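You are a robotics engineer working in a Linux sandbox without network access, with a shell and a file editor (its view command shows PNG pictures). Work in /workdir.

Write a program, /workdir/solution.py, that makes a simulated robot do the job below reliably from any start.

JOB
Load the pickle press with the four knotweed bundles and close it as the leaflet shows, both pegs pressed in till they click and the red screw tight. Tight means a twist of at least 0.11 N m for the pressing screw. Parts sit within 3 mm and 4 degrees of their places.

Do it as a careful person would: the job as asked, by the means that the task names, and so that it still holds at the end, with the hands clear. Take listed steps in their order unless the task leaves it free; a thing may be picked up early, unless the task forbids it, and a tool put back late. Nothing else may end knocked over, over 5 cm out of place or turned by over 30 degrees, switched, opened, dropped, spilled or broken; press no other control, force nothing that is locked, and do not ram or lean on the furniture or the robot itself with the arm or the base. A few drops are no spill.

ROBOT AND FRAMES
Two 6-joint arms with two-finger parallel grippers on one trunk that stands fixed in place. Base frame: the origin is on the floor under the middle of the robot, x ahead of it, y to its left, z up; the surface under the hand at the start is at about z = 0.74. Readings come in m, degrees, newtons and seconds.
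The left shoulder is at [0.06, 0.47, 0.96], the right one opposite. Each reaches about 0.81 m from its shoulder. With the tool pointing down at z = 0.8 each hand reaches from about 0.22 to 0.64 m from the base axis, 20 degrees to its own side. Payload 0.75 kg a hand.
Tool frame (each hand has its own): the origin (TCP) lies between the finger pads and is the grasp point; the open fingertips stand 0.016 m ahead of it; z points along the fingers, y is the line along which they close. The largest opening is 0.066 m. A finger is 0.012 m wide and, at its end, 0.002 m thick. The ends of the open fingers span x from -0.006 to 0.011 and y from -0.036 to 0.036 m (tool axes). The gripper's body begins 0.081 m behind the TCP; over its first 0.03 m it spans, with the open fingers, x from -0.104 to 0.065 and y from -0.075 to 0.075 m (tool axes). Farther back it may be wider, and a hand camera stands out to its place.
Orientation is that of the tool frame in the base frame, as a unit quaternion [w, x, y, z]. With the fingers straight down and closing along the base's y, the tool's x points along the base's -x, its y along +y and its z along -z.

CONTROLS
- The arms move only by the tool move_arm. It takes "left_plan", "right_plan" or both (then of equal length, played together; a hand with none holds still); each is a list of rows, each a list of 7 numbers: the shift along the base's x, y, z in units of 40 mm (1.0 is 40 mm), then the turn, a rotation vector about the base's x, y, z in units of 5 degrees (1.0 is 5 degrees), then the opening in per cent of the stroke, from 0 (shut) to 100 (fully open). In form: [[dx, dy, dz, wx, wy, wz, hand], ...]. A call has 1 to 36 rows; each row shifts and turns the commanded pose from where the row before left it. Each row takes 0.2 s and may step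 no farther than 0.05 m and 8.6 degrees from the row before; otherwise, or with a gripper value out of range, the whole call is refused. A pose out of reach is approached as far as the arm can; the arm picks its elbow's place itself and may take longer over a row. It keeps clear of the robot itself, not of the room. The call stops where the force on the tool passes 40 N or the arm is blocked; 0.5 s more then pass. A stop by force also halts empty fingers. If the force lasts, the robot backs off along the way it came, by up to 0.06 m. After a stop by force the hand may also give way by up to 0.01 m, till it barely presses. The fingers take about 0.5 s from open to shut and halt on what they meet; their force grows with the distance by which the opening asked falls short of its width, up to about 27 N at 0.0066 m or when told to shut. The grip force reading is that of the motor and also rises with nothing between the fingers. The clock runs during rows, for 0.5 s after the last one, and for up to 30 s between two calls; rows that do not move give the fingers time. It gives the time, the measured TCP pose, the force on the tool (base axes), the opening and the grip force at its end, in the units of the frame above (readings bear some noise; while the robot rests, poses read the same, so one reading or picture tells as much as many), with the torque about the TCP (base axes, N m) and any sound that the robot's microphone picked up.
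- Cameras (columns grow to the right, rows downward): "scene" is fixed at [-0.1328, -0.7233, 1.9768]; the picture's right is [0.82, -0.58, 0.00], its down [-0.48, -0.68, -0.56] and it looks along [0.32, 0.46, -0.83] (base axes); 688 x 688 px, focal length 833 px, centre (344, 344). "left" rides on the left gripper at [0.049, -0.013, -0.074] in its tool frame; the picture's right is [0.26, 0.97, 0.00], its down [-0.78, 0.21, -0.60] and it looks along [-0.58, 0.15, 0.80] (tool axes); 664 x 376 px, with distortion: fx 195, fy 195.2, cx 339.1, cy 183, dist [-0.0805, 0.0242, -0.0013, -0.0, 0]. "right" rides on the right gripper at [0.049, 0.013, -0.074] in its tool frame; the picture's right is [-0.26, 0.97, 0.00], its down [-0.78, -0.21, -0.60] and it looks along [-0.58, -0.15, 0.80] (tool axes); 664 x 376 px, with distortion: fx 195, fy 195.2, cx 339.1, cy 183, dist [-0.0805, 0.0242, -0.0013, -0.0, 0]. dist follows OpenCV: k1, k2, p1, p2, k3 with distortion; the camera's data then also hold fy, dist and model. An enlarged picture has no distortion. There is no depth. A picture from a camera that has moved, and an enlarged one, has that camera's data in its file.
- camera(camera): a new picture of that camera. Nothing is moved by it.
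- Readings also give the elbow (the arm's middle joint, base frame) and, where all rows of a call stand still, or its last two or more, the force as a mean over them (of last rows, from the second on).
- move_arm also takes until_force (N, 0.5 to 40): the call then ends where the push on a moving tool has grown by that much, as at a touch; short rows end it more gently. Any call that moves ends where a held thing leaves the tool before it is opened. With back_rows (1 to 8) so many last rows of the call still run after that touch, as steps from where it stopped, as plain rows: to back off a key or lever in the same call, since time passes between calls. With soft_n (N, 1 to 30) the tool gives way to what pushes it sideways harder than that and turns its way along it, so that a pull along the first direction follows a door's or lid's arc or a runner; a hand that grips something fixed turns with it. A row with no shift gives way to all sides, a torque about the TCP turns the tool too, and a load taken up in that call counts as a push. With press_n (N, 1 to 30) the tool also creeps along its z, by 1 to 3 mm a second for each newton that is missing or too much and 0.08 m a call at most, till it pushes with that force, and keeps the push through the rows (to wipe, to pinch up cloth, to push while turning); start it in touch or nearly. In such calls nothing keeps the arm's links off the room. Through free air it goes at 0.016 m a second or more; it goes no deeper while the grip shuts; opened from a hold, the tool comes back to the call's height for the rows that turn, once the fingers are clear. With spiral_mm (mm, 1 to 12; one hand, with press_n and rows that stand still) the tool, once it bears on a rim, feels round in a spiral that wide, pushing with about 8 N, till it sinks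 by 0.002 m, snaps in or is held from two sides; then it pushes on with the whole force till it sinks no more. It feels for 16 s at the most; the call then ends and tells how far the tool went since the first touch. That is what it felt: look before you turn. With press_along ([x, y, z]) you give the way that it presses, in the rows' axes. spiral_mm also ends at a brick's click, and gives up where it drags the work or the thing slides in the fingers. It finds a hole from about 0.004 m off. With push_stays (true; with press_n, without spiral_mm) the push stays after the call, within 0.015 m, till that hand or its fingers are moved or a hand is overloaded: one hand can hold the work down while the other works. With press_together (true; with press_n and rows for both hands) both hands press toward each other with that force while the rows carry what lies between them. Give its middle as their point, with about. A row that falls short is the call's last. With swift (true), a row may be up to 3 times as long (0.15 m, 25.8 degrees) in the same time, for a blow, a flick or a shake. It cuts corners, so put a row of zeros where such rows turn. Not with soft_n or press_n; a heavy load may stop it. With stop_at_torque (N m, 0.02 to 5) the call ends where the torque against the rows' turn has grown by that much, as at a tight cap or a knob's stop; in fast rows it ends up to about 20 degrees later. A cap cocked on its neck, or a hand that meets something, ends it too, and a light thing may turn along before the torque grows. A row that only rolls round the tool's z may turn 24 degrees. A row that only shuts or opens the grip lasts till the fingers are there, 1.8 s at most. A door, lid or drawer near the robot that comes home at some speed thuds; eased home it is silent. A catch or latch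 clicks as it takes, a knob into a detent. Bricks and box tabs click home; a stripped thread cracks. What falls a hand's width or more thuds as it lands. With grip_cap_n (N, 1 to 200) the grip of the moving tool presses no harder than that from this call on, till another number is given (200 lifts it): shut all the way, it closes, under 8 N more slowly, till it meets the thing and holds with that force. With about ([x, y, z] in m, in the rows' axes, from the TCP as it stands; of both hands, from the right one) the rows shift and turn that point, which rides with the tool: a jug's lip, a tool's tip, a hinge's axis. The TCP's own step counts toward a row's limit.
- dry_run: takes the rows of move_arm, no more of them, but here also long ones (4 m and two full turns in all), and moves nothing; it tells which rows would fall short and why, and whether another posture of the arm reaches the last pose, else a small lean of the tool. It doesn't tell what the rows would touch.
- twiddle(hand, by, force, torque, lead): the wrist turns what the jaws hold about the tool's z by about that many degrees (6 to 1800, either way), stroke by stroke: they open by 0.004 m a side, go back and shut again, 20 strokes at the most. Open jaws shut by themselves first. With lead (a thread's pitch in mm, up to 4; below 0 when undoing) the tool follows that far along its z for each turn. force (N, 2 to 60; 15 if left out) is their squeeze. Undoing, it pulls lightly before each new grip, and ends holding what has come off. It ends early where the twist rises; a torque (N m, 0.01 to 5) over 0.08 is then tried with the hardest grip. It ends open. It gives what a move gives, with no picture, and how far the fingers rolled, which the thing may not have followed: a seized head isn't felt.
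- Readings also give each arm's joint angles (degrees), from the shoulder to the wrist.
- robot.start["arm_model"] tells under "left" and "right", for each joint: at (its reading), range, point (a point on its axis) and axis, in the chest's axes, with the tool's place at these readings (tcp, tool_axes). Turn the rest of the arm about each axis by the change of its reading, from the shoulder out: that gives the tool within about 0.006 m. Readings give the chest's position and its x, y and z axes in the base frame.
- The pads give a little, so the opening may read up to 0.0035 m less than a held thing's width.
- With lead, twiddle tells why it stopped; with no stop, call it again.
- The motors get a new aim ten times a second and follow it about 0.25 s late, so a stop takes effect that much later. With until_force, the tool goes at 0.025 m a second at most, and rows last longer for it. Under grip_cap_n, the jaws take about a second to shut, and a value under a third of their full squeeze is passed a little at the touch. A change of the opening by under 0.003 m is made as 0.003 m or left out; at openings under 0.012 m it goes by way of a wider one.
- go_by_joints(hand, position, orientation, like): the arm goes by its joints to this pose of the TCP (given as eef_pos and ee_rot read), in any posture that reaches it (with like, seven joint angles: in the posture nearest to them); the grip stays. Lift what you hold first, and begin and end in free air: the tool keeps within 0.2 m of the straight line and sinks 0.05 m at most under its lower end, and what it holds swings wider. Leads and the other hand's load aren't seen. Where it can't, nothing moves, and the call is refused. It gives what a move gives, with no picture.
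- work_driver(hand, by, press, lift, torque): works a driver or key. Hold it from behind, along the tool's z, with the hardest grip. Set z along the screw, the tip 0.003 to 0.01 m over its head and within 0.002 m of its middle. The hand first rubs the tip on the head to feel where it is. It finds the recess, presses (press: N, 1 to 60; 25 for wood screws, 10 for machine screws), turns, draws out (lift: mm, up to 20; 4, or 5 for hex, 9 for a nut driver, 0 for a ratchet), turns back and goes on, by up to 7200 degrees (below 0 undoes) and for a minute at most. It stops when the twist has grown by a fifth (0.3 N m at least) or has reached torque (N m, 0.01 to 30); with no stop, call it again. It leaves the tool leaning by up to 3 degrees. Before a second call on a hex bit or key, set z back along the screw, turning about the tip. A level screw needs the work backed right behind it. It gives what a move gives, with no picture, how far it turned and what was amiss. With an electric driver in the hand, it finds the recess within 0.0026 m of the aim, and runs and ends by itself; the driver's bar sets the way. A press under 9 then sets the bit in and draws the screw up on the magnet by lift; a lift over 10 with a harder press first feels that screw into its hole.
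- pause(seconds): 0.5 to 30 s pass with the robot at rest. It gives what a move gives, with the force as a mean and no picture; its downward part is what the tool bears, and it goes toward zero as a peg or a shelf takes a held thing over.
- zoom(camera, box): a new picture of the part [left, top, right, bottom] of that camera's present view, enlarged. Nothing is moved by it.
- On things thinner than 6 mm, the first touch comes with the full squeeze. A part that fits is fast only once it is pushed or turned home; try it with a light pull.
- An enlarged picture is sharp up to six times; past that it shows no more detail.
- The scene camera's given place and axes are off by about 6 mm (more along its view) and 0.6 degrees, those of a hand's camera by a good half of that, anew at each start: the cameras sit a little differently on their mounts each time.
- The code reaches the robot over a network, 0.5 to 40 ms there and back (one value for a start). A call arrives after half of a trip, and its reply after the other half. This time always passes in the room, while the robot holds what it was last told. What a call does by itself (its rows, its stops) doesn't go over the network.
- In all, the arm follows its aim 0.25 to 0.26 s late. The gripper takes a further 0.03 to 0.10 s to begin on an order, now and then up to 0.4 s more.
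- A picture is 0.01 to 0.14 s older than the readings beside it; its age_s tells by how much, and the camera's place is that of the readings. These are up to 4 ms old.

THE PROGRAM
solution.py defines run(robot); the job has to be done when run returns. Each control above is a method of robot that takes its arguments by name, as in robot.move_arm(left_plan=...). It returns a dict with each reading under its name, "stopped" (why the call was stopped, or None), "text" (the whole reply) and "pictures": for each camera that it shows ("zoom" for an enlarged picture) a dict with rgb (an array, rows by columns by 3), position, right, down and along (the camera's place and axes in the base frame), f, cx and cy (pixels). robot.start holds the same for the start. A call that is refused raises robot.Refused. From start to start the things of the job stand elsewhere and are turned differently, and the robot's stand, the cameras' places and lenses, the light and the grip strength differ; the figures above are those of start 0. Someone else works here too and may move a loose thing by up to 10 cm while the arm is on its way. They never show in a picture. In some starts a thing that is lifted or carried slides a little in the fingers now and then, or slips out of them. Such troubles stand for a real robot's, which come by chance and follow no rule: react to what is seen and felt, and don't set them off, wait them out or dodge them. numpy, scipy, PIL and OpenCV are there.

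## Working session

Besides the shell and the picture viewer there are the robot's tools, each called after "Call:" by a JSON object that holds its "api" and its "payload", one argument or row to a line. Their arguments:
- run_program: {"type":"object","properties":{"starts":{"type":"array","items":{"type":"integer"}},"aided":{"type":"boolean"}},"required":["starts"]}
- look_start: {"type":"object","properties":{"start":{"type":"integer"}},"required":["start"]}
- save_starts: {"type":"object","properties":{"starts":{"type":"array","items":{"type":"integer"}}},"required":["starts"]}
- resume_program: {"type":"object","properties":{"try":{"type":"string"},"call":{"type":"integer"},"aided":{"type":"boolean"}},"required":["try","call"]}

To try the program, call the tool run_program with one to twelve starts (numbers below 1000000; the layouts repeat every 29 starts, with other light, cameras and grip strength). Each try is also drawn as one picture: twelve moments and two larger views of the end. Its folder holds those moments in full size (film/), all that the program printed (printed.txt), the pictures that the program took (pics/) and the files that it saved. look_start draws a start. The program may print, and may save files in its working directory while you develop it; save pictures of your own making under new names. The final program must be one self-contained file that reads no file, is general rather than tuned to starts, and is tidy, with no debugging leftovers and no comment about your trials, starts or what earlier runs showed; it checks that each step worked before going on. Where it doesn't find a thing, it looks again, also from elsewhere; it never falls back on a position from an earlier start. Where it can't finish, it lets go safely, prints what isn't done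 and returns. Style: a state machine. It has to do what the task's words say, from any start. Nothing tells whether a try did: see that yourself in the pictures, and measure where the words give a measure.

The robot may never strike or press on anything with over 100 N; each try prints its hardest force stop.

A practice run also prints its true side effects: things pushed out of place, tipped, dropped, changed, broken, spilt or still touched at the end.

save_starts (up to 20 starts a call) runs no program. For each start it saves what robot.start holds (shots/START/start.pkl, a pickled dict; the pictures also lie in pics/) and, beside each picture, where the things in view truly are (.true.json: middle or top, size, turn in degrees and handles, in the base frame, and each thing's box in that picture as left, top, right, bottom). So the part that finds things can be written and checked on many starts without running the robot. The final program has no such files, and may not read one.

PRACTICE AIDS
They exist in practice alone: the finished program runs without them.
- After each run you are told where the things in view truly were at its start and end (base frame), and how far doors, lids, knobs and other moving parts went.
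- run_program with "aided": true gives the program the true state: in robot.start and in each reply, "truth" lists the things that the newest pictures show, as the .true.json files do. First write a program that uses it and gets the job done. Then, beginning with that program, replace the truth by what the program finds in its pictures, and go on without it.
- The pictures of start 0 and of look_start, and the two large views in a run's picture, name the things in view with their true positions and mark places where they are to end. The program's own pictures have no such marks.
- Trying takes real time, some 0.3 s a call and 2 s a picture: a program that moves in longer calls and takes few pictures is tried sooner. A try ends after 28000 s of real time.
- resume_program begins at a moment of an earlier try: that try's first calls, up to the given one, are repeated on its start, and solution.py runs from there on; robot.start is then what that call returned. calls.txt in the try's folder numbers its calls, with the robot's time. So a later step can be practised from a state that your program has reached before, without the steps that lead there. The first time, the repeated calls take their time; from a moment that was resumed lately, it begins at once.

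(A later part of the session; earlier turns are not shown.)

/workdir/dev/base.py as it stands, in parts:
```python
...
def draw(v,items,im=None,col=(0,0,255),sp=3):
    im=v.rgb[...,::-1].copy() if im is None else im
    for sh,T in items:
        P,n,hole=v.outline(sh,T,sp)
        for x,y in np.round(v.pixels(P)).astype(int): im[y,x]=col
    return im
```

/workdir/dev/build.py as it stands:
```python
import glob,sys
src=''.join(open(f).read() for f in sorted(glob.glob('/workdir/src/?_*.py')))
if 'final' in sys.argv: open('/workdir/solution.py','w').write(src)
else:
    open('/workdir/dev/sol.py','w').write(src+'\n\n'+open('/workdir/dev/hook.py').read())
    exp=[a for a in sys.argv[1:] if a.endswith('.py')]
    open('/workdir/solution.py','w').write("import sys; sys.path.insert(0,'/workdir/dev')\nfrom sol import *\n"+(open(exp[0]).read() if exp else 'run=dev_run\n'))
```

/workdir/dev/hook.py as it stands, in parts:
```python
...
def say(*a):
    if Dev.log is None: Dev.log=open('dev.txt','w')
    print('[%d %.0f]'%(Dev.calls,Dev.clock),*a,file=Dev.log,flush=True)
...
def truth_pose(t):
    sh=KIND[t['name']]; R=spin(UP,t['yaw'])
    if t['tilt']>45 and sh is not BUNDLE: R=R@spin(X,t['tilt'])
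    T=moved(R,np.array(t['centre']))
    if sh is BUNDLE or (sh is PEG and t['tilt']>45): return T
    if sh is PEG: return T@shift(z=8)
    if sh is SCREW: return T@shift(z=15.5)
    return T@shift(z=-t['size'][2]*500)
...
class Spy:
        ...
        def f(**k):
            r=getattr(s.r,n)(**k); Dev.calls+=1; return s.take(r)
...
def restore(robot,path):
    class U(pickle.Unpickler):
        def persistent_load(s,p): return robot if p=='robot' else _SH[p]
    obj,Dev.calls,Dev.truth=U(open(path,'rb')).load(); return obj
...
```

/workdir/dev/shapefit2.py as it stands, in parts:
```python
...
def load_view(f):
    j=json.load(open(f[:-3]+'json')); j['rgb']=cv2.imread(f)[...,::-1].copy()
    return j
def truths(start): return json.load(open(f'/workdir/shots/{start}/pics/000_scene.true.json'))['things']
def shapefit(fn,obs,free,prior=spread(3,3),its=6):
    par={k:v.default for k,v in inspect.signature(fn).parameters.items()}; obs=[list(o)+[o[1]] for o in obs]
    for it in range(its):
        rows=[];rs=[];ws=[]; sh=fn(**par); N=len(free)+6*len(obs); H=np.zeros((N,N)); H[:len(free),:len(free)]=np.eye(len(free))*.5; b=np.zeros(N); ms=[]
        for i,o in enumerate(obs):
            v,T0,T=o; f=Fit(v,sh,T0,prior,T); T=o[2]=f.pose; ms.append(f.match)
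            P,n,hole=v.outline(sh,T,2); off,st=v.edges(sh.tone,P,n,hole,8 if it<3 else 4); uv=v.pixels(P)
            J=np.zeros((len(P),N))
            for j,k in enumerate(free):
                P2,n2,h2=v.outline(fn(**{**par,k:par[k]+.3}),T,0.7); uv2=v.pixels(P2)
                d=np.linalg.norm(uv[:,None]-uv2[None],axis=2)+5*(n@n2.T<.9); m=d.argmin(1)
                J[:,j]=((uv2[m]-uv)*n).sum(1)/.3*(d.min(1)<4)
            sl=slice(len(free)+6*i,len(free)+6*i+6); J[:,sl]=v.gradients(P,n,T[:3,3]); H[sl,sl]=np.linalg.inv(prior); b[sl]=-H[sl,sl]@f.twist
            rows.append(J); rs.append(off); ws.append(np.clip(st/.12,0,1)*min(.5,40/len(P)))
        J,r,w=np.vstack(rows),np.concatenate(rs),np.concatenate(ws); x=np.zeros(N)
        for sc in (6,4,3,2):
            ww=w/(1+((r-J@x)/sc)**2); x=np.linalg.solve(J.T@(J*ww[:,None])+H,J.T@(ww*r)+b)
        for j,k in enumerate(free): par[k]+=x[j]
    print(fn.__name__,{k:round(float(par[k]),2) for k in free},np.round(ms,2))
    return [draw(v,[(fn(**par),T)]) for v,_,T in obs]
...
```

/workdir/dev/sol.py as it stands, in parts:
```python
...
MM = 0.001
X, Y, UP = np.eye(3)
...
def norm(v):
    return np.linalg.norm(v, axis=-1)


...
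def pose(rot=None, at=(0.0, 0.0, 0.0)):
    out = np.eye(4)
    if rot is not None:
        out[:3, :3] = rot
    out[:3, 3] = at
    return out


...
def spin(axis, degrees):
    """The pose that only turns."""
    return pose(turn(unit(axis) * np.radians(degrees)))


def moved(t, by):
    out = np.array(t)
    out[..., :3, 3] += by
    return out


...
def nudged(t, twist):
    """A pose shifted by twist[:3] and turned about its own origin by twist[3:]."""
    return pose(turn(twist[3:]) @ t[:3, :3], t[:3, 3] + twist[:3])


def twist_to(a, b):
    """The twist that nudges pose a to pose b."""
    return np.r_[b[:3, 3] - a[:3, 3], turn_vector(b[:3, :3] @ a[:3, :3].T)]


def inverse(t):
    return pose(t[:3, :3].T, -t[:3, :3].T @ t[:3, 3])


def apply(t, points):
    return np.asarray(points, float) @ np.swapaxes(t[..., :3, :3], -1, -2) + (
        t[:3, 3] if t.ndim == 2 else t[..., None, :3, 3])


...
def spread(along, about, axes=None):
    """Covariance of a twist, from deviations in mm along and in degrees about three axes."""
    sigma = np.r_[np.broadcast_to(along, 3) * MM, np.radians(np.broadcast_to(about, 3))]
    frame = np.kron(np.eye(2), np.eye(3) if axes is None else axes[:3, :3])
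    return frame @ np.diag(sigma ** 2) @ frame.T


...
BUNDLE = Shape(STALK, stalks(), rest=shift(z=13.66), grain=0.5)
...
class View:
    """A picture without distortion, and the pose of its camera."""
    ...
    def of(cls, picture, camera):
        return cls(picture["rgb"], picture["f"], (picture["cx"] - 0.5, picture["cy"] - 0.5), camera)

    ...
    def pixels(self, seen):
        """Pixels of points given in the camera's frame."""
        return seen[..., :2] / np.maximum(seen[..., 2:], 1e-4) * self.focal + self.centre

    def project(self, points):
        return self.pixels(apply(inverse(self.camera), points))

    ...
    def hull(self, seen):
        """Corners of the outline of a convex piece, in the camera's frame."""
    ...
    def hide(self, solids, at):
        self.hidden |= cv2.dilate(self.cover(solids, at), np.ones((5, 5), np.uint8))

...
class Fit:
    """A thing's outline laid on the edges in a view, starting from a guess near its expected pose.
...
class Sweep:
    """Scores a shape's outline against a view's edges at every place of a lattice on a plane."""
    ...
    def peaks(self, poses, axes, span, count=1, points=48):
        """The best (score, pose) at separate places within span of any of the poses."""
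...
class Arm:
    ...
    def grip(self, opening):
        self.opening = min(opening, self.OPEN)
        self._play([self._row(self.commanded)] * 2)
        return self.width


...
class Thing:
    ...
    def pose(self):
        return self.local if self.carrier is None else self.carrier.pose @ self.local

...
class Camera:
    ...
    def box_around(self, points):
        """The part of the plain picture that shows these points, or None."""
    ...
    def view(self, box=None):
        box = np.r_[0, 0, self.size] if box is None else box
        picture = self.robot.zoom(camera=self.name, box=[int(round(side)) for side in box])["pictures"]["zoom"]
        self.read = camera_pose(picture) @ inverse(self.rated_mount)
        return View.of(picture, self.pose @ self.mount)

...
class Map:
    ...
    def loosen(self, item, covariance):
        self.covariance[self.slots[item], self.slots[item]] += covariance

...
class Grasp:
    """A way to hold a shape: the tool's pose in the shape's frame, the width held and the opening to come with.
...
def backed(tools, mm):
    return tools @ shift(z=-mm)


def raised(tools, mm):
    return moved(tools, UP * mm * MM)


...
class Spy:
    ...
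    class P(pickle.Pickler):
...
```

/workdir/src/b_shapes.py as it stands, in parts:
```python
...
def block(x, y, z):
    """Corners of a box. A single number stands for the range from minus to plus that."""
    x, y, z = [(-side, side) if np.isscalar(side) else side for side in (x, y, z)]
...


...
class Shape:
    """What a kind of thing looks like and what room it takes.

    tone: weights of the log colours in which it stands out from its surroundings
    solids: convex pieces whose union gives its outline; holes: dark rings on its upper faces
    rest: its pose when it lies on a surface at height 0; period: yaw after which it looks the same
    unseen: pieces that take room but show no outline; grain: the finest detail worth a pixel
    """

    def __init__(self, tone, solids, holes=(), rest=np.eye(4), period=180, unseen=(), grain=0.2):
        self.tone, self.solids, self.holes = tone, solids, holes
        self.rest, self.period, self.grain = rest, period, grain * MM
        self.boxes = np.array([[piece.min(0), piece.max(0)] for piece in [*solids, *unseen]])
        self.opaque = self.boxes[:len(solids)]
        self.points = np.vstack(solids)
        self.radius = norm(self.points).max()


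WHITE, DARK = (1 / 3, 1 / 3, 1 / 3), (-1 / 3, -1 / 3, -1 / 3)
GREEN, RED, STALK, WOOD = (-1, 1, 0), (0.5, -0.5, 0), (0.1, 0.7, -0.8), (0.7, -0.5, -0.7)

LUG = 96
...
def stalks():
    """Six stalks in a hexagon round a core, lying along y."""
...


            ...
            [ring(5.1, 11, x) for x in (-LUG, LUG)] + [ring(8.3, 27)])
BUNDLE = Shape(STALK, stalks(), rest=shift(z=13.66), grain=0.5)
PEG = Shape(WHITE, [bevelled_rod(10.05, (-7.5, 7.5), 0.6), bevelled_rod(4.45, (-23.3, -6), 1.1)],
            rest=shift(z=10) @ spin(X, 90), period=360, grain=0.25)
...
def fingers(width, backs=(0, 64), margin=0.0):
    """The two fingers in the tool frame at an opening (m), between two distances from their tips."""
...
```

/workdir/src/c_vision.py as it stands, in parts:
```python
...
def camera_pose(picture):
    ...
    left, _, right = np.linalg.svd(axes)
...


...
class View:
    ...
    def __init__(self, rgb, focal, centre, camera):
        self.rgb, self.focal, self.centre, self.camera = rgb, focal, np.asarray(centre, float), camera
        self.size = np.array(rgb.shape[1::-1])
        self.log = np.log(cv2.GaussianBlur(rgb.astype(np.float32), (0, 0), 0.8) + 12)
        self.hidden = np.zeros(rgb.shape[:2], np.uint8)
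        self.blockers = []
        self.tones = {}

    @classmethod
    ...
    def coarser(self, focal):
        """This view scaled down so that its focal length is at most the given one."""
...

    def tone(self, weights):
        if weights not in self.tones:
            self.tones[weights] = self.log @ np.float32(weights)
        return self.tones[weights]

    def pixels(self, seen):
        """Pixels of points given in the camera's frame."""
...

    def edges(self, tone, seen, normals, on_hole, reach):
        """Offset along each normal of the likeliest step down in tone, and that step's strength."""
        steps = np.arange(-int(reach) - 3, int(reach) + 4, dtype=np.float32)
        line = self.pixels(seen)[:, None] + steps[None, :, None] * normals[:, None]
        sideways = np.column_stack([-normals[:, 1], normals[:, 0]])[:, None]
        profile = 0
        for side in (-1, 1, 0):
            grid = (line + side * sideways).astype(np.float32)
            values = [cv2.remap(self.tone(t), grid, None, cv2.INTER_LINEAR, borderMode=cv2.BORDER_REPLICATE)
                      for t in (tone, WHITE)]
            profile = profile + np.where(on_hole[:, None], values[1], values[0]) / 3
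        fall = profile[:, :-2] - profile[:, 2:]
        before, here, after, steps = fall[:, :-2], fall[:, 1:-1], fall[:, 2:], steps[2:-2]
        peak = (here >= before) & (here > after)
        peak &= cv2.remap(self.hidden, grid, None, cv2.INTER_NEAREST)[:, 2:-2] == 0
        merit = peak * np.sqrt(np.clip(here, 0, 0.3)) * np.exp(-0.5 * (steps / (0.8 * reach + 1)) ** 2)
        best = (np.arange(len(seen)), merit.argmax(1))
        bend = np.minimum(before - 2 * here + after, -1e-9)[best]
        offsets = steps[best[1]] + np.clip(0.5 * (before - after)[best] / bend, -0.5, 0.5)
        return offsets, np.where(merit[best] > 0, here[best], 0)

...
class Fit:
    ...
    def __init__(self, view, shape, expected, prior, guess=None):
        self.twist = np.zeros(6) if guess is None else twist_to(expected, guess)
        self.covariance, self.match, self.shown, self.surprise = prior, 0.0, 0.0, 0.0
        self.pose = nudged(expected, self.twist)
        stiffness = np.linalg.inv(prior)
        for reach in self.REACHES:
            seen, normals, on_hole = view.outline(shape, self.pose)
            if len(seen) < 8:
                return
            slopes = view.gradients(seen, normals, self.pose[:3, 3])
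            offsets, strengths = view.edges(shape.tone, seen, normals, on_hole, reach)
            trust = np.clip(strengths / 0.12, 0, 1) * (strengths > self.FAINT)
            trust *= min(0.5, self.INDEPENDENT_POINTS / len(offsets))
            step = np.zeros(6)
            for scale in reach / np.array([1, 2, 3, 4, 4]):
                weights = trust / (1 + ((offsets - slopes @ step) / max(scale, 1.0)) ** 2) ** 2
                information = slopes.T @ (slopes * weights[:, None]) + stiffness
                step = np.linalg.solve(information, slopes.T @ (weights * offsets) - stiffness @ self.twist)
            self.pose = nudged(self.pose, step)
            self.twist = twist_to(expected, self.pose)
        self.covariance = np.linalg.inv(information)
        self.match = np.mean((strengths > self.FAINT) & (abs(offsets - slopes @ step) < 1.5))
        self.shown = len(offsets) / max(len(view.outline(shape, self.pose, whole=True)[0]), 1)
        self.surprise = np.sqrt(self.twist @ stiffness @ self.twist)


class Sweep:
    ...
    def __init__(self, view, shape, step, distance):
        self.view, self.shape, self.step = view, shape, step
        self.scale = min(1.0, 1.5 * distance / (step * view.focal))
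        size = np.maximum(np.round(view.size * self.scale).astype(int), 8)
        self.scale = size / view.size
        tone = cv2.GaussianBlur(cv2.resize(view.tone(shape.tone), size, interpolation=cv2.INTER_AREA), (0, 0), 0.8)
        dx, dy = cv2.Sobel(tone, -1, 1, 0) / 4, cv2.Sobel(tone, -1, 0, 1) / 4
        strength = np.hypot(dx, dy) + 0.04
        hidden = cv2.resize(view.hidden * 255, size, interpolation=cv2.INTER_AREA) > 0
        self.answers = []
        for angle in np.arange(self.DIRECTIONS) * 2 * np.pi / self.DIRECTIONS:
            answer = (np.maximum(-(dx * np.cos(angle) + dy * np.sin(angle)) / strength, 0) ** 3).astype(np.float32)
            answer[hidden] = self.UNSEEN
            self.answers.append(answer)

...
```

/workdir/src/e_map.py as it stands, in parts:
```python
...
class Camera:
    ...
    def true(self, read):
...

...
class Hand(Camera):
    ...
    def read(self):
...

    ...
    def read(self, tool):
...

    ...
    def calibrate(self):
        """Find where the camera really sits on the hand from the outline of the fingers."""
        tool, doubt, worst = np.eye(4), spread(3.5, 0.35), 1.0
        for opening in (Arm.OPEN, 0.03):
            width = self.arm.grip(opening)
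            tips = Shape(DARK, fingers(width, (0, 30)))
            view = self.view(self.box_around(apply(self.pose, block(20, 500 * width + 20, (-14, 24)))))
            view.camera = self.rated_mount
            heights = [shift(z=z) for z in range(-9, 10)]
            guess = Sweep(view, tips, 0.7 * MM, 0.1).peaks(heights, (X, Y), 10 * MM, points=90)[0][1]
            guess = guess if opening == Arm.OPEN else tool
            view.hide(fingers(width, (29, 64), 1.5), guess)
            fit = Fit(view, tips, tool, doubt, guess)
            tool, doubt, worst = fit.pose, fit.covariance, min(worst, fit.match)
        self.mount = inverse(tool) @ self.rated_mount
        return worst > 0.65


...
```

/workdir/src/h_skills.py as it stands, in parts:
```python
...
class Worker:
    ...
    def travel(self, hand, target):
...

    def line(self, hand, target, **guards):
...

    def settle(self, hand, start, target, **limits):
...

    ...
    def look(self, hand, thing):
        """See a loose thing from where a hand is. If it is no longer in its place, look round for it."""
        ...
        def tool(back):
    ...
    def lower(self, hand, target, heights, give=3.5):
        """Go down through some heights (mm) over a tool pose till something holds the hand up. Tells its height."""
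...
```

```bash
cd /workdir && cat > dev/x3.py <<'E'
def run(robot):
    robot=Spy(robot); w=restore(robot,'/workdir/runs/017_start4/ck_grid_95.pkl'); w.N=N={t.name:t for t in w.things}
    t=N['bundle3']; h=w.hands[0]
    def pic(tag):
        b=h.box_around(apply(h.pose,block(50,25,(-5,30)))); v=h.view(b); v.camera=h.mount
        h.load and 0
        v.hide(fingers(h.arm.width,margin=.7),np.eye(4)); f=Fit(v,BUNDLE,T0,spread((3,1,3),(3,1.5,1))); f=Fit(v,BUNDLE,T0,spread((3,1,4),(4,1.5,1)),f.pose)
        say('PIC',tag,'w %.1f'%(h.arm.width*1000),round(f.match,2),(twist_to(inverse(g.tool),f.pose)*np.r_[[1000]*3,[57.3]*3]).round(1))
    for roll,back,width,op in ((-29,4,27.3,36),(-22,6.5,28.4,34),(-12,7.5,29.4,38),(0,7,30,40),(-29,6.5,27.3,32)):
        g=Grasp((0,0,0),back,width,op,90,0,roll); say('GRASP',roll,back)
        h.arm.grip(g.opening); tool=lambda b: backed(t.pose@g.tool,b)
        w.travel(h,tool(70)); w.look(h,t); w.travel(h,tool(45)); w.settle(h,tool(45),tool(28),within=2*MM,tries=2); w.look(h,t)
        w.settle(h,tool(32),tool(18),within=.7*MM,tries=5); w.line(h,tool(0)); T0=inverse(h.pose)@t.pose; say('map',(twist_to(inverse(g.tool),T0)*np.r_[[1000]*3,[57.3]*3]).round(1)); pic('open')
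        h.arm.grip(0); pic('shut'); base=h.pose; w.line(h,raised(base,25)); pic('lifted'); robot.pause(seconds=8); pic('paused')
        w.line(h,raised(base,90)); w.line(h,raised(base,25)); pic('moved'); w.lower(h,base,[8,4,2,0,-2],2); h.arm.grip(g.opening); w.line(h,backed(h.pose,50)); w.map.loosen(t,spread((4,4,.3),(.3,.3,4)))
E
python3 dev/build.py dev/x3.py
```

```text
(no output)
```

Call:
{"api": "resume_program", "payload": {
  "try": "017_start4",
  "call": 95,
  "aided": true
}}

```text
start 4: the program ran to its end; ended at 347 s after 137 calls; force stops 0; side effects: none; picture: runs/020_start4/film.png
truly, at the start (base frame, m): pickle press tub middle [0.409, 0.067, 0.773], turned -143.0 degrees; drain grid middle [0.391, 0.267, 0.761], turned 0.0 degrees; knotweed bundle middle [0.306, 0.415, 0.762], turned 11.0 degrees; knotweed bundle middle [0.364, 0.394, 0.762], turned -2.0 degrees; knotweed bundle middle [0.418, 0.39, 0.762], turned 1.0 degrees; knotweed bundle middle [0.507, 0.439, 0.761], turned 131.0 degrees; pressing plate middle [0.368, -0.116, 0.758], turned 2.0 degrees; pickle press lid middle [0.387, -0.248, 0.761], turned 3.0 degrees; locking peg middle [0.348, -0.361, 0.758], turned -87.0 degrees; locking peg middle [0.539, -0.077, 0.75], turned -104.0 degrees; pressing screw middle [0.337, -0.459, 0.753], turned 33.0 degrees; pickle press board middle [0.386, -0.232, 0.754], turned -87.0 degrees; knotweed bundle board middle [0.391, 0.329, 0.744], turned -90.0 degrees; pickle press leaflet middle [0.679, 0.041, 0.873], turned -89.0 degrees
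truly, at the end (base frame, m): pickle press tub middle [0.361, 0.053, 0.773], turned -161.0 degrees; drain grid middle [0.359, 0.053, 0.757], turned -161.0 degrees; knotweed bundle middle [0.306, 0.415, 0.762], turned 11.0 degrees; knotweed bundle middle [0.364, 0.394, 0.762], turned -2.0 degrees; knotweed bundle middle [0.405, 0.385, 0.762], turned -1.0 degrees; knotweed bundle middle [0.507, 0.439, 0.761], turned 131.0 degrees; pressing plate middle [0.368, -0.116, 0.758], turned 2.0 degrees; pickle press lid middle [0.387, -0.248, 0.761], turned 3.0 degrees; locking peg middle [0.348, -0.361, 0.758], turned -87.0 degrees; locking peg middle [0.539, -0.077, 0.75], turned -104.0 degrees; pressing screw middle [0.337, -0.459, 0.753], turned 33.0 degrees; knotweed bundle board middle [0.391, 0.329, 0.744], turned -90.0 degrees; pickle press board middle [0.386, -0.232, 0.754], turned -87.0 degrees; pickle press leaflet middle [0.679, 0.041, 0.873], turned -89.0 degrees
```

```bash
cd /workdir && grep "PIC\|GRASP\|map\|STOP\|SOUND" runs/020_start4/dev.txt | cut -c1-150
```

```text
[95 128] GRASP -29 4
[106 149] map [-0.3 -0.4  0.3 -0.1 -0.   0.2]
[107 149] PIC open w 35.9 0.73 [-2.2  0.   4.3  0.1  0.1 -0.1]
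[109 151] PIC shut w 25.4 0.67 [-2.3  1.5  7.  -1.2 -1.6  0.4]
[111 152] PIC lifted w 25.4 0.68 [-2.4  0.7  5.9 -0.9  0.   1.2]
[113 161] PIC paused w 25.4 0.67 [-2.4  0.8  6.  -1.  -0.   1.2]
[116 166] PIC moved w 25.4 0.7 [-2.3  0.7  6.1 -0.9 -0.3  1.2]
[123 178] GRASP -22 6.5
[134 193] map [-0.4 -0.7  0.   0.2  0.1 -0. ]
[135 193] PIC open w 33.1 0.74 [-3.  -0.3  3.1 -1.5  0.2 -0.1]
[137 194] PIC shut w 26.5 0.79 [-3.3  0.1  4.7  2.2  0.2  0.9]
[139 196] PIC lifted w 26.5 0.69 [-2.2  0.   2.9  5.   1.4  1.2]
[141 205] PIC paused w 26.5 0.69 [-2.2  0.1  3.5  4.9  0.9  1.2]
[144 209] PIC moved w 26.5 0.72 [-3.3  0.2  5.   4.7  0.1  1. ]
[151 221] GRASP -12 7.5
[162 237] map [ 0.3 -0.1  0.2  0.  -0.1  0.3]
[163 237] PIC open w 38.6 0.83 [-1.   0.4  3.2 -1.8 -0.2  0.2]
[165 238] PIC shut w 27.3 0.71 [-1.3  1.   4.7 -1.5 -1.9  0.7]
[167 240] PIC lifted w 27.3 0.58 [-1.4  0.8  4.6 -1.6 -0.9  1. ]
[169 248] PIC paused w 27.3 0.59 [-1.4  0.7  4.7 -1.6 -0.9  1. ]
[172 253] PIC moved w 27.3 0.58 [-1.   0.7  4.4 -1.4 -1.1  0.9]
[179 265] GRASP 0 7
[188 276] map [-0.5 -0.3 -0.9  0.   0.1 -0.3]
[189 276] PIC open w 38.2 0.77 [-2.4  0.2  1.  -1.1 -0.  -0.7]
[191 278] PIC shut w 27.7 0.64 [-2.4  0.6  2.4  0.6 -0.9  0.1]
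[193 279] PIC lifted w 27.7 0.65 [-2.6  1.2  2.7  0.6 -0.8 -0.3]
[195 288] PIC paused w 27.7 0.66 [-2.6  1.1  2.7  1.3 -0.6 -0.1]
[198 293] PIC moved w 27.7 0.66 [-2.6  1.2  2.7  0.7 -0.8 -0.3]
[205 305] GRASP -29 6.5
[215 319] map [ 0.7 -0.6  0.2  0.1  0.4 -0.2]
[216 319] PIC open w 32.4 0.82 [-2.8  0.4  7.1 -0.2  0.2 -0.3]
[218 320] PIC shut w 25.4 0.6 [-2.9  0.6  7.   1.3 -0.3  0.9]
[220 322] PIC lifted w 25.4 0.65 [-1.7  0.6  6.2 -0.8  0.3  0.8]
[222 331] PIC paused w 25.4 0.67 [-1.8  0.6  6.4 -0.5 -0.   0.9]
[225 336] PIC moved w 25.4 0.63 [-1.7  0.6  6.2 -0.8  0.3  0.9]
```

```bash
cd /workdir && cat > dev/t9.py <<'E'
from shapefit2 import *
import sol
def pics(run):
    zs=[int(l.split()[0]) for l in open(f'/workdir/runs/{run}/calls.txt') if 'zoom' in l]
    fs=sorted(glob.glob(f'/workdir/runs/{run}/pics/*zoom.png')); return dict(zip(zs[-len(fs):],fs))
if __name__=='__main__':
    w=sol.restore(None,'/workdir/runs/017_start4/ck_grid_95.pkl'); h=w.hands[0]; P=pics('020_start4'); ims=[]
    for c,roll,back,wd in ((107,-29,4,35.9),(216,-29,6.5,32.4),(189,0,7,38.2)):
        j=load_view(P[c]); v=View.of(j,h.mount); g=Grasp((0,0,0),back,27,36,90,0,roll); T=inverse(g.tool)
        v.hide(fingers(wd/1000,margin=.7),np.eye(4)); f=Fit(v,BUNDLE,T,spread((3,1,3),(3,1.5,1))); f=Fit(v,BUNDLE,T,spread((3,1,4),(4,1.5,1)),f.pose)
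        im=draw(v,[(BUNDLE,T)],col=(0,255,255)); im=draw(v,[(BUNDLE,f.pose)],im)
        for p in fingers(wd/1000,(0,30)): cv2.polylines(im,[v.pixels(v.hull(apply(inverse(v.camera),p))).round().astype(np.int32)],True,(255,0,255))
        ims.append(cv2.resize(im[20:370,220:450],None,fx=2.1,fy=2.1,interpolation=cv2.INTER_CUBIC))
    cv2.imwrite('/workdir/dev/m.png',np.hstack(ims))
E
cd dev; python3 t9.py; grep "measure\|bias" ../runs/020_start4/dev.txt | cut -c1-150 | tail -22
```

```text
[97 136] travel left [0.46 0.39 0.83] q [-10.  40.  70.  -3.  88. -98.] bias [0.6 2.1 0.  0.4 1.  2.3]
[98 136]  measure left bundle3 span 17/4 match 0.79 shown 1.00 surp 1.1 [ 3.   1.1  3.5  0.6 -0.5 -0.1] err [3.1 0.8 3.1] yaw 0.1
[99 137] travel left [0.45 0.39 0.81] q [-10.  40.  73.  -2.  84. -99.] bias [-1.4  1.5 -3.5 -0.1  1.4  2.3]
[102 142]  measure left bundle3 span 4/2 match 0.78 shown 1.00 surp 1.0 [-0.7  0.6 -1.3 -0.1 -0.  -0.1] err [-0.2  0.2 -1.6] yaw 0.0
[125 180] travel left [0.45 0.39 0.83] q [-10.  46.  78.  -3.  79. -98.] bias [-1.   1.  -2.5  0.   1.4  2.3]
[126 180]  measure left bundle3 span 12/12 match 0.77 shown 1.01 surp 1.1 [-3.4 -2.4  0.5  0.1  0.1  0.2] err [-0.  -0.8  0.1] yaw 0.3
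[127 181] travel left [0.43 0.39 0.81] q [-10.  46.  83.  -3.  74. -98.] bias [-1.   1.2 -2.7 -0.1  1.3  2.4]
[129 184]  measure left bundle3 span 3/2 match 0.72 shown 0.99 surp 1.1 [-0.4  0.7 -1.1 -0.1  0.  -0. ] err [-0.4  0.  -1.4] yaw 0.3
[153 224] travel left [0.43 0.39 0.84] q [-11.  55.  91.  -2.  65. -99.] bias [-0.8  0.8 -2.   0.1  1.2  2.3]
[154 224]  measure left bundle3 span 12/12 match 0.74 shown 1.00 surp 1.2 [-3.6 -1.2  1.   0.2  0.3 -0.3] err [ 0.4 -0.7  0.6] yaw -0.1
[155 225] travel left [0.42 0.39 0.81] q [ -12.   54.   94.   -2.   61. -100.] bias [-0.7  0.9 -2.5 -0.   1.   2.3]
[157 227]  measure left bundle3 span 3/2 match 0.84 shown 1.01 surp 1.1 [-0.6  0.2 -0.2 -0.  -0.7 -0.2] err [ 0.  -0.4 -0.5] yaw -0.2
[181 267] travel left [0.41 0.39 0.84] q [ -14.   65.  105.    1.   48. -103.] bias [-0.5  0.9 -2.5 -0.   1.5  2.3]
[182 267]  measure left bundle3 span 13/12 match 0.85 shown 1.00 surp 0.8 [-2.7 -1.6  0.5  0.1  0.1 -0.1] err [-0.6 -0.1  0.3] yaw -0.2
[183 268] travel left [0.41 0.39 0.82] q [ -14.   62.  107.    1.   44. -104.] bias [-0.4  1.  -2.8 -0.1  1.4  2.4]
[185 271]  measure left bundle3 span 3/2 match 0.89 shown 0.99 surp 1.4 [-0.  -0.1 -1.6  0.1  0.1 -0.2] err [-0.4 -0.1 -1.9] yaw -0.4
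[207 308] travel left [0.45 0.39 0.83] q [-10.  41.  72.  -4.  87. -97.] bias [-0.3  1.1 -1.7 -0.2  1.3  2.4]
[208 308]  measure left bundle3 span 13/12 match 0.79 shown 0.99 surp 1.3 [ 1.5 -0.7  2.3  0.1 -0.1 -0.4] err [ 2.3 -0.9  2. ] yaw 0.2
[209 309] travel left [0.44 0.39 0.81] q [-11.  41.  76.  -4.  83. -97.] bias [-0.5  1.2 -3.5 -0.3  1.2  2.3]
[211 311]  measure left bundle3 span 4/2 match 0.74 shown 0.99 surp 1.3 [-0.8  0.5 -1.4 -0.   0.1 -0.3] err [ 1.1 -0.2 -1.7] yaw -0.1
```

View /workdir/dev/m.png

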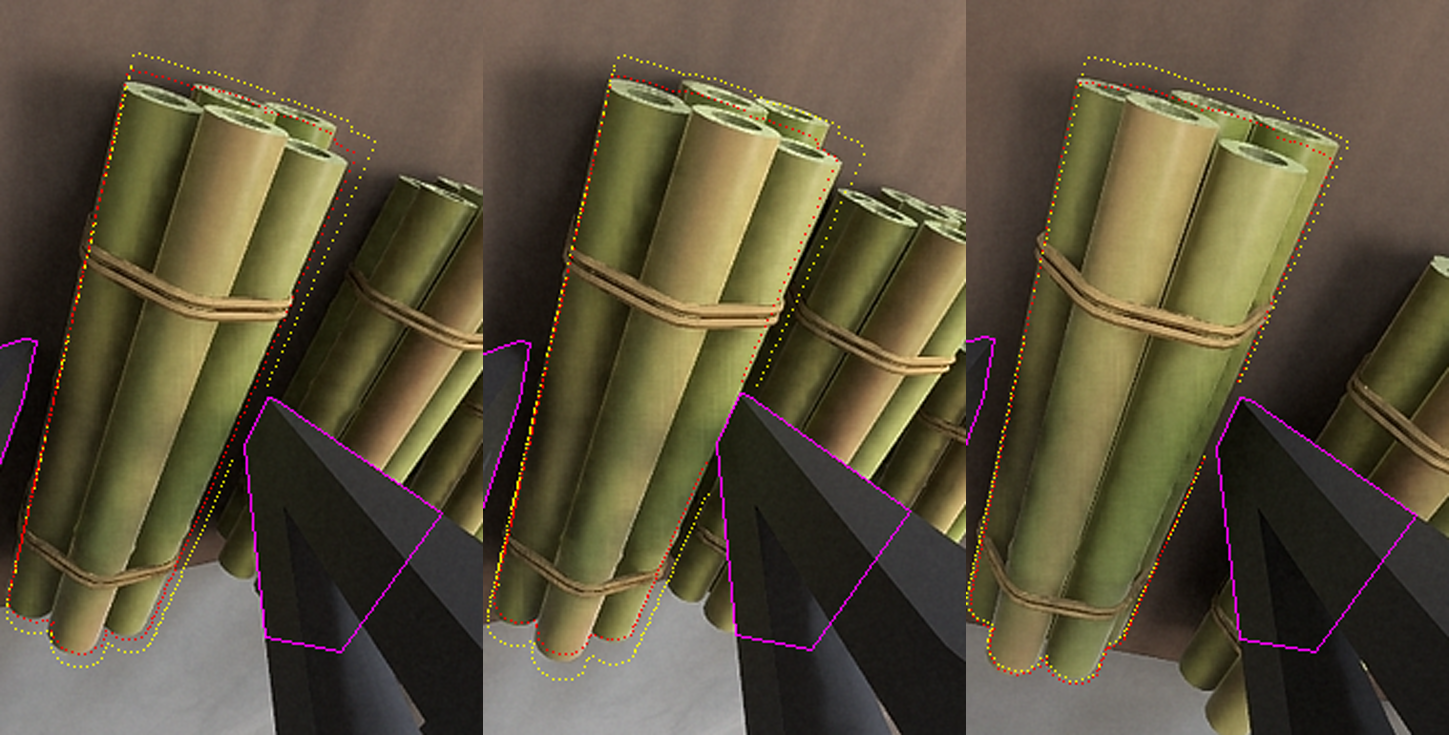

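```bash
cd /workdir && python3 - <<'E'
p='src/c_vision.py'; s=open(p).read()
a=s.index('    def edges(self'); b=s.index('        before, here, after, steps =')
s=s[:a]+'''    def edges(self, tones, seen, normals, on_hole, reach):
        """Offset along each normal of the likeliest step down in one of the tones, and that step's strength."""
        steps = np.arange(-int(reach) - 3, int(reach) + 4, dtype=np.float32)
        line = self.pixels(seen)[:, None] + steps[None, :, None] * normals[:, None]
        sideways = np.column_stack([-normals[:, 1], normals[:, 0]])[:, None]
        profile = 0
        for side in (-1, 1, 0):
            grid = (line + side * sideways).astype(np.float32)
            profile = profile + cv2.remap(self.log, grid, None, cv2.INTER_LINEAR, borderMode=cv2.BORDER_REPLICATE) / 3
        change = profile[:, :-2] - profile[:, 2:]
        fall = np.where(on_hole[:, None], change @ WHITE, (change @ np.transpose(tones)).max(-1))
'''+s[b:]
s=s.replace("view.edges(shape.tone,","view.edges(shape.tones,")
s=s.replace('''    def tone(self, weights):
        if weights not in self.tones:
            self.tones[weights] = self.log @ np.float32(weights)
        return self.tones[weights]

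''','')
s=s.replace("        self.tones = {}\n","")
s=s.replace("tone = cv2.GaussianBlur(cv2.resize(view.tone(shape.tone), size, interpolation=cv2.INTER_AREA), (0, 0), 0.8)","tone = cv2.resize(view.log, size, interpolation=cv2.INTER_AREA) @ np.float32(shape.tones[0])\n        tone = cv2.GaussianBlur(tone, (0, 0), 0.8)")
open(p,'w').write(s)
p='src/b_shapes.py'; s=open(p).read()
s=s.replace("tone: weights of the log colours in which it stands out from its surroundings","tones: weights of the log colours in which it stands out from its surroundings, the surest first")
s=s.replace("def __init__(self, tone, solids","def __init__(self, tones, solids").replace("self.tone, self.solids, self.holes = tone, solids, holes","self.tones, self.solids, self.holes = np.atleast_2d(tones), solids, holes")
s=s.replace('''WHITE, DARK = (1 / 3, 1 / 3, 1 / 3), (-1 / 3, -1 / 3, -1 / 3)
GREEN, RED, STALK, WOOD = (-1, 1, 0), (0.5, -0.5, 0), (0.1, 0.7, -0.8), (0.7, -0.5, -0.7)
''','''WHITE, GREEN, RED, STALK, WOOD = np.array(
    [(1 / 3, 1 / 3, 1 / 3), (-1, 1, 0), (0.5, -0.5, 0), (0.1, 0.7, -0.8), (0.7, -0.5, -0.7)])
''')
s=s.replace("Shape(STALK, stalks()","Shape([STALK, GREEN, 0.4 * WHITE], stalks()")
s=s.replace("PEG = Shape(WHITE, [","PEG = Shape([WHITE, GREEN, -0.4 * WHITE],\n            [")
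open(p,'w').write(s)
p='src/e_map.py'; s=open(p).read()
s=s.replace("Shape(DARK,","Shape(-WHITE,"); open(p,'w').write(s)
E
sed -i 's/sh.tone,/sh.tones,/' dev/shapefit2.py
python3 dev/build.py dev/x2.py
cat > dev/t10.py <<'E'
from t9 import *
w=sol.restore(None,'/workdir/runs/017_start4/ck_grid_95.pkl'); h=w.hands[0]; P=pics('020_start4'); P9=pics('019_start4')
rng=np.random.default_rng(0); U=np.r_[[1000]*3,[57.3]*3]
cases=[]
Tb=moved(spin(UP,1),[.418,.390,.7617])
for c,wd in ((98,36),(102,36),(107,35.9)):
    j=load_view(P[c]); tool=h.true(camera_pose(j)@inverse(h.rated_mount)); v=View.of(j,tool@h.mount); v.hide(fingers(wd/1000,margin=.7),tool); cases.append((c,v,Tb,spread(4,1.5)))
for PP,c,roll,back,wd,y in ((P,111,-29,4,25.4,0),(P9,108,-29,4,25.4,0),(P9,110,-29,4,25.4,0),(P9,114,-29,4,25.4,0),(P9,179,0,6,27.7,1),(P9,181,0,6,27.7,1),(P9,185,0,6,27.7,1)):
    j=load_view(PP[c]); v=View.of(j,h.mount); T=inverse(Grasp((0,0,0),back,27,36,90,0,roll).tool); T=moved(T,[-.03*y,0,0]); v.hide(fingers(wd/1000,margin=.7),np.eye(4)); cases.append((c,v,T,spread((4,.7,4),(2,3,1.5))))
for name,tones in (('stalk',[STALK]),('2',[STALK,GREEN]),('3',[STALK,GREEN,.4*WHITE]),('4',[STALK,GREEN,.4*WHITE,-.4*WHITE])):
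    sh=Shape(tones,BUNDLE.solids); print(name); ims=[]
    for c,v,T,pr in cases:
        v2=v.coarser(norm(T[:3,3]-v.camera[:3,3])/.4e-3); v2.hidden=cv2.resize(v.hidden,v2.size)
        fs=[Fit(v2,sh,T,pr,nudged(T,rng.normal(size=6)*np.r_[[.0012]*3,[.015]*3])) for _ in range(6)]
        tw=np.array([f.twist*U for f in fs]); print('  ',c,'%.2f'%np.mean([f.match for f in fs]),tw.mean(0).round(1),tw.std(0).round(1))
E
cd dev; python3 t10.py
```

```text
stalk
   98 0.75 [ 3.5  0.7  3.9  0.8 -0.8 -0. ] [0. 0. 0. 0. 0. 0.]
   102 0.71 [ 1.3  1.2  0.5 -0.2 -0.5 -0.2] [0.  0.1 0.  0.  0.  0.1]
   107 0.73 [-0.3  1.9 -0.4 -0.  -0.4  0.8] [0. 0. 0. 0. 0. 0.]
   111 0.75 [-2.2  0.6  4.8 -0.3  1.1  1.3] [0.  0.  0.  0.  0.1 0. ]
   108 0.75 [-1.6  0.7  5.5 -0.1  0.8  0.8] [0. 0. 0. 0. 0. 0.]
   110 0.72 [-2.1  0.4  8.8 -0.4 -0.7  0.6] [1.2 0.1 4.4 0.2 0.4 0.2]
   114 0.79 [-1.7  0.3 10.1 -0.4 -1.   0.6] [0.4 0.  0.2 0.1 0.3 0.1]
   179 0.69 [-1.6 -1.1  1.  -0.1 -2.9  1.9] [0.9 0.1 0.2 0.2 1.  0.4]
   181 0.47 [-1.1 -0.1  3.6  0.1  2.4 -0. ] [0.1 0.2 0.6 0.3 1.  0.3]
   185 0.52 [-0.7 -0.5  2.4 -0.1 -0.2  0.8] [0.6 0.4 1.  0.2 1.6 0.7]
2
   98 0.76 [ 3.3  0.7  3.6  0.5 -0.7  0.1] [0. 0. 0. 0. 0. 0.]
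   102 0.73 [ 1.6  1.2  0.9  0.  -0.4 -0.2] [0.1 0.  0.2 0.  0.1 0. ]
   107 0.85 [-0.1  1.8 -0.6 -0.6 -0.4  0.6] [0. 0. 0. 0. 0. 0.]
   111 0.84 [-1.9  0.6  5.7 -0.3 -0.6  1.4] [0. 0. 0. 0. 0. 0.]
   108 0.84 [-1.2  0.7  6.6 -0.4 -1.   0.8] [0.1 0.  0.  0.  0.1 0. ]
   110 0.77 [-2.3  0.4 10.6 -0.5 -0.5  0.7] [1.1 0.1 0.3 0.2 0.9 0.2]
   114 0.80 [-2.1  0.3 10.3 -0.4 -0.7  0.6] [0.6 0.  0.2 0.  0.4 0.1]
   179 0.66 [-0.5 -0.9  1.3  0.4 -3.2  2. ] [0.5 0.3 0.7 0.1 1.6 0.7]
   181 0.53 [-1.3  0.   4.  -0.   2.5 -0. ] [0.1 0.2 0.6 0.2 0.9 0.3]
   185 0.58 [-1.3 -0.6  2.1  0.1 -0.5  0.8] [0.5 0.5 1.3 0.2 1.9 0.8]
3
   98 0.88 [ 0.4  0.9 -0.5  0.2 -0.8  0.3] [0. 0. 0. 0. 0. 0.]
   102 0.87 [ 0.6  1.6 -0.3  0.1 -0.6  0.3] [0.  0.6 0.  0.1 0.  0.1]
   107 0.87 [ 0.2  1.7 -0.8 -0.1 -0.6  0.2] [0. 0. 0. 0. 0. 0.]
   111 0.83 [-3.   0.8  6.8 -0.6 -0.9  1.1] [0.8 0.  1.1 0.1 2.  0.1]
   108 0.83 [-1.2  0.7  7.2 -0.4 -2.3  0.9] [0.9 0.1 0.2 0.1 0.3 0.1]
   110 0.77 [-3.3  0.4  9.6 -0.2  2.2  0.5] [0.8 0.1 0.9 0.2 1.8 0.1]
   114 0.83 [-3.   0.3 10.  -0.3 -1.1  0.5] [0.7 0.  0.9 0.1 1.4 0.1]
   179 0.76 [-1.3 -0.8  1.8 -0.4 -3.9  2.4] [1.4 0.3 0.8 0.5 1.3 0.6]
   181 0.68 [-1.9 -0.2  3.3  0.1 -0.9  1. ] [0.5 0.6 1.6 0.3 1.9 0.7]
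   185 0.66 [-1.6 -0.3  1.  -0.1 -0.8  1.4] [1.2 1.  1.1 0.4 2.2 0.6]
4
   98 0.88 [ 0.4  1.4 -0.6  0.2 -0.8  0.4] [0.1 0.7 0.1 0.1 0.  0. ]
   102 0.87 [ 0.5  1.5 -0.3  0.  -0.6  0.3] [0.1 0.3 0.1 0.1 0.  0. ]
   107 0.90 [ 0.2  1.9 -0.8 -0.1 -0.6  0.2] [0.1 0.3 0.1 0.1 0.  0.1]
   111 0.86 [-2.7  0.8  7.2 -0.6 -1.9  1.2] [0.7 0.  0.2 0.1 0.2 0.1]
   108 0.81 [-1.6  0.7  6.  -0.3 -0.1  0.7] [1.  0.1 2.9 0.2 4.6 0.2]
   110 0.66 [-3.   0.8  6.1 -0.1  1.7 -0.2] [0.7 0.5 4.9 0.1 1.7 0.9]
   114 0.60 [-1.3  1.1  5.2 -0.1 -2.3 -0.9] [1.1 0.7 3.8 0.2 1.9 1.3]
   179 0.75 [-1.8 -0.7  1.6 -0.5 -3.9  2.6] [1.7 0.1 0.3 0.1 1.3 0.6]
   181 0.72 [-1.4 -0.1  3.1  0.7 -0.1  0.6] [0.6 0.7 1.8 0.5 2.9 1.1]
   185 0.71 [-0.8 -0.3  2.6  0.4 -0.5  1. ] [0.9 0.8 2.1 0.2 3.2 1.3]
```

```bash
cd /workdir && cat > dev/t11.py <<'E'
from t9 import *
w=sol.restore(None,'/workdir/runs/017_start4/ck_tub_59.pkl'); h=w.hands[0]; P=pics('017_start4')
def wire(v,im,T,b,col,s):
    p=v.project(apply(T,b))*s+(s-1)/2
    for i in range(8):
        for k in (1,2,4):
            if not i&k: cv2.line(im,tuple(p[i].round().astype(int)),tuple(p[i|k].round().astype(int)),col,1)
T=truth_pose([t for t in truths(4) if 'grid' in t['name']][0]); ims=[]
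j=load_view(P[67]); tool=h.true(camera_pose(j)@inverse(h.rated_mount)); v=View.of(j,tool@h.mount); v.hide(fingers(.032,margin=.7),tool)
f=Fit(v,GRID,T,spread(4,2)); f=Fit(v,GRID,T,spread(4,2),f.pose); print(f.match)
im=cv2.resize(v.rgb[...,::-1],None,fx=2,fy=2,interpolation=cv2.INTER_CUBIC)
for b in (block((40,43),46,(6.5,12.5)),block((-43,-40),46,(6.5,12.5)),block(6,20,(6.5,26))): wire(v,im,f.pose,b,(0,0,255),2)
j=load_view('/workdir/runs/003_start8/pics/010_zoom.png'); v=View.of(j,camera_pose(j)); T=truth_pose([t for t in truths(8) if 'grid' in t['name']][0])
G=Sweep(v,GRID,.001,1.3).peaks([T],(X,Y),.04)[0][1]; f=Fit(v,GRID,G,spread(4,2)); print(f.match)
im2=cv2.resize(v.rgb[...,::-1],None,fx=2,fy=2,interpolation=cv2.INTER_CUBIC)
for b in (block((40,43),46,(6.5,12.5)),block((-43,-40),46,(6.5,12.5)),block(6,20,(6.5,26))): wire(v,im2,f.pose,b,(0,0,255),2)
cv2.imwrite('/workdir/dev/m.png',np.vstack([im[100:700],im2[280:1020,:1328]]))
E
cd dev; python3 t11.py
```

```text
0.9642857142857143
0.7252124645892352
```

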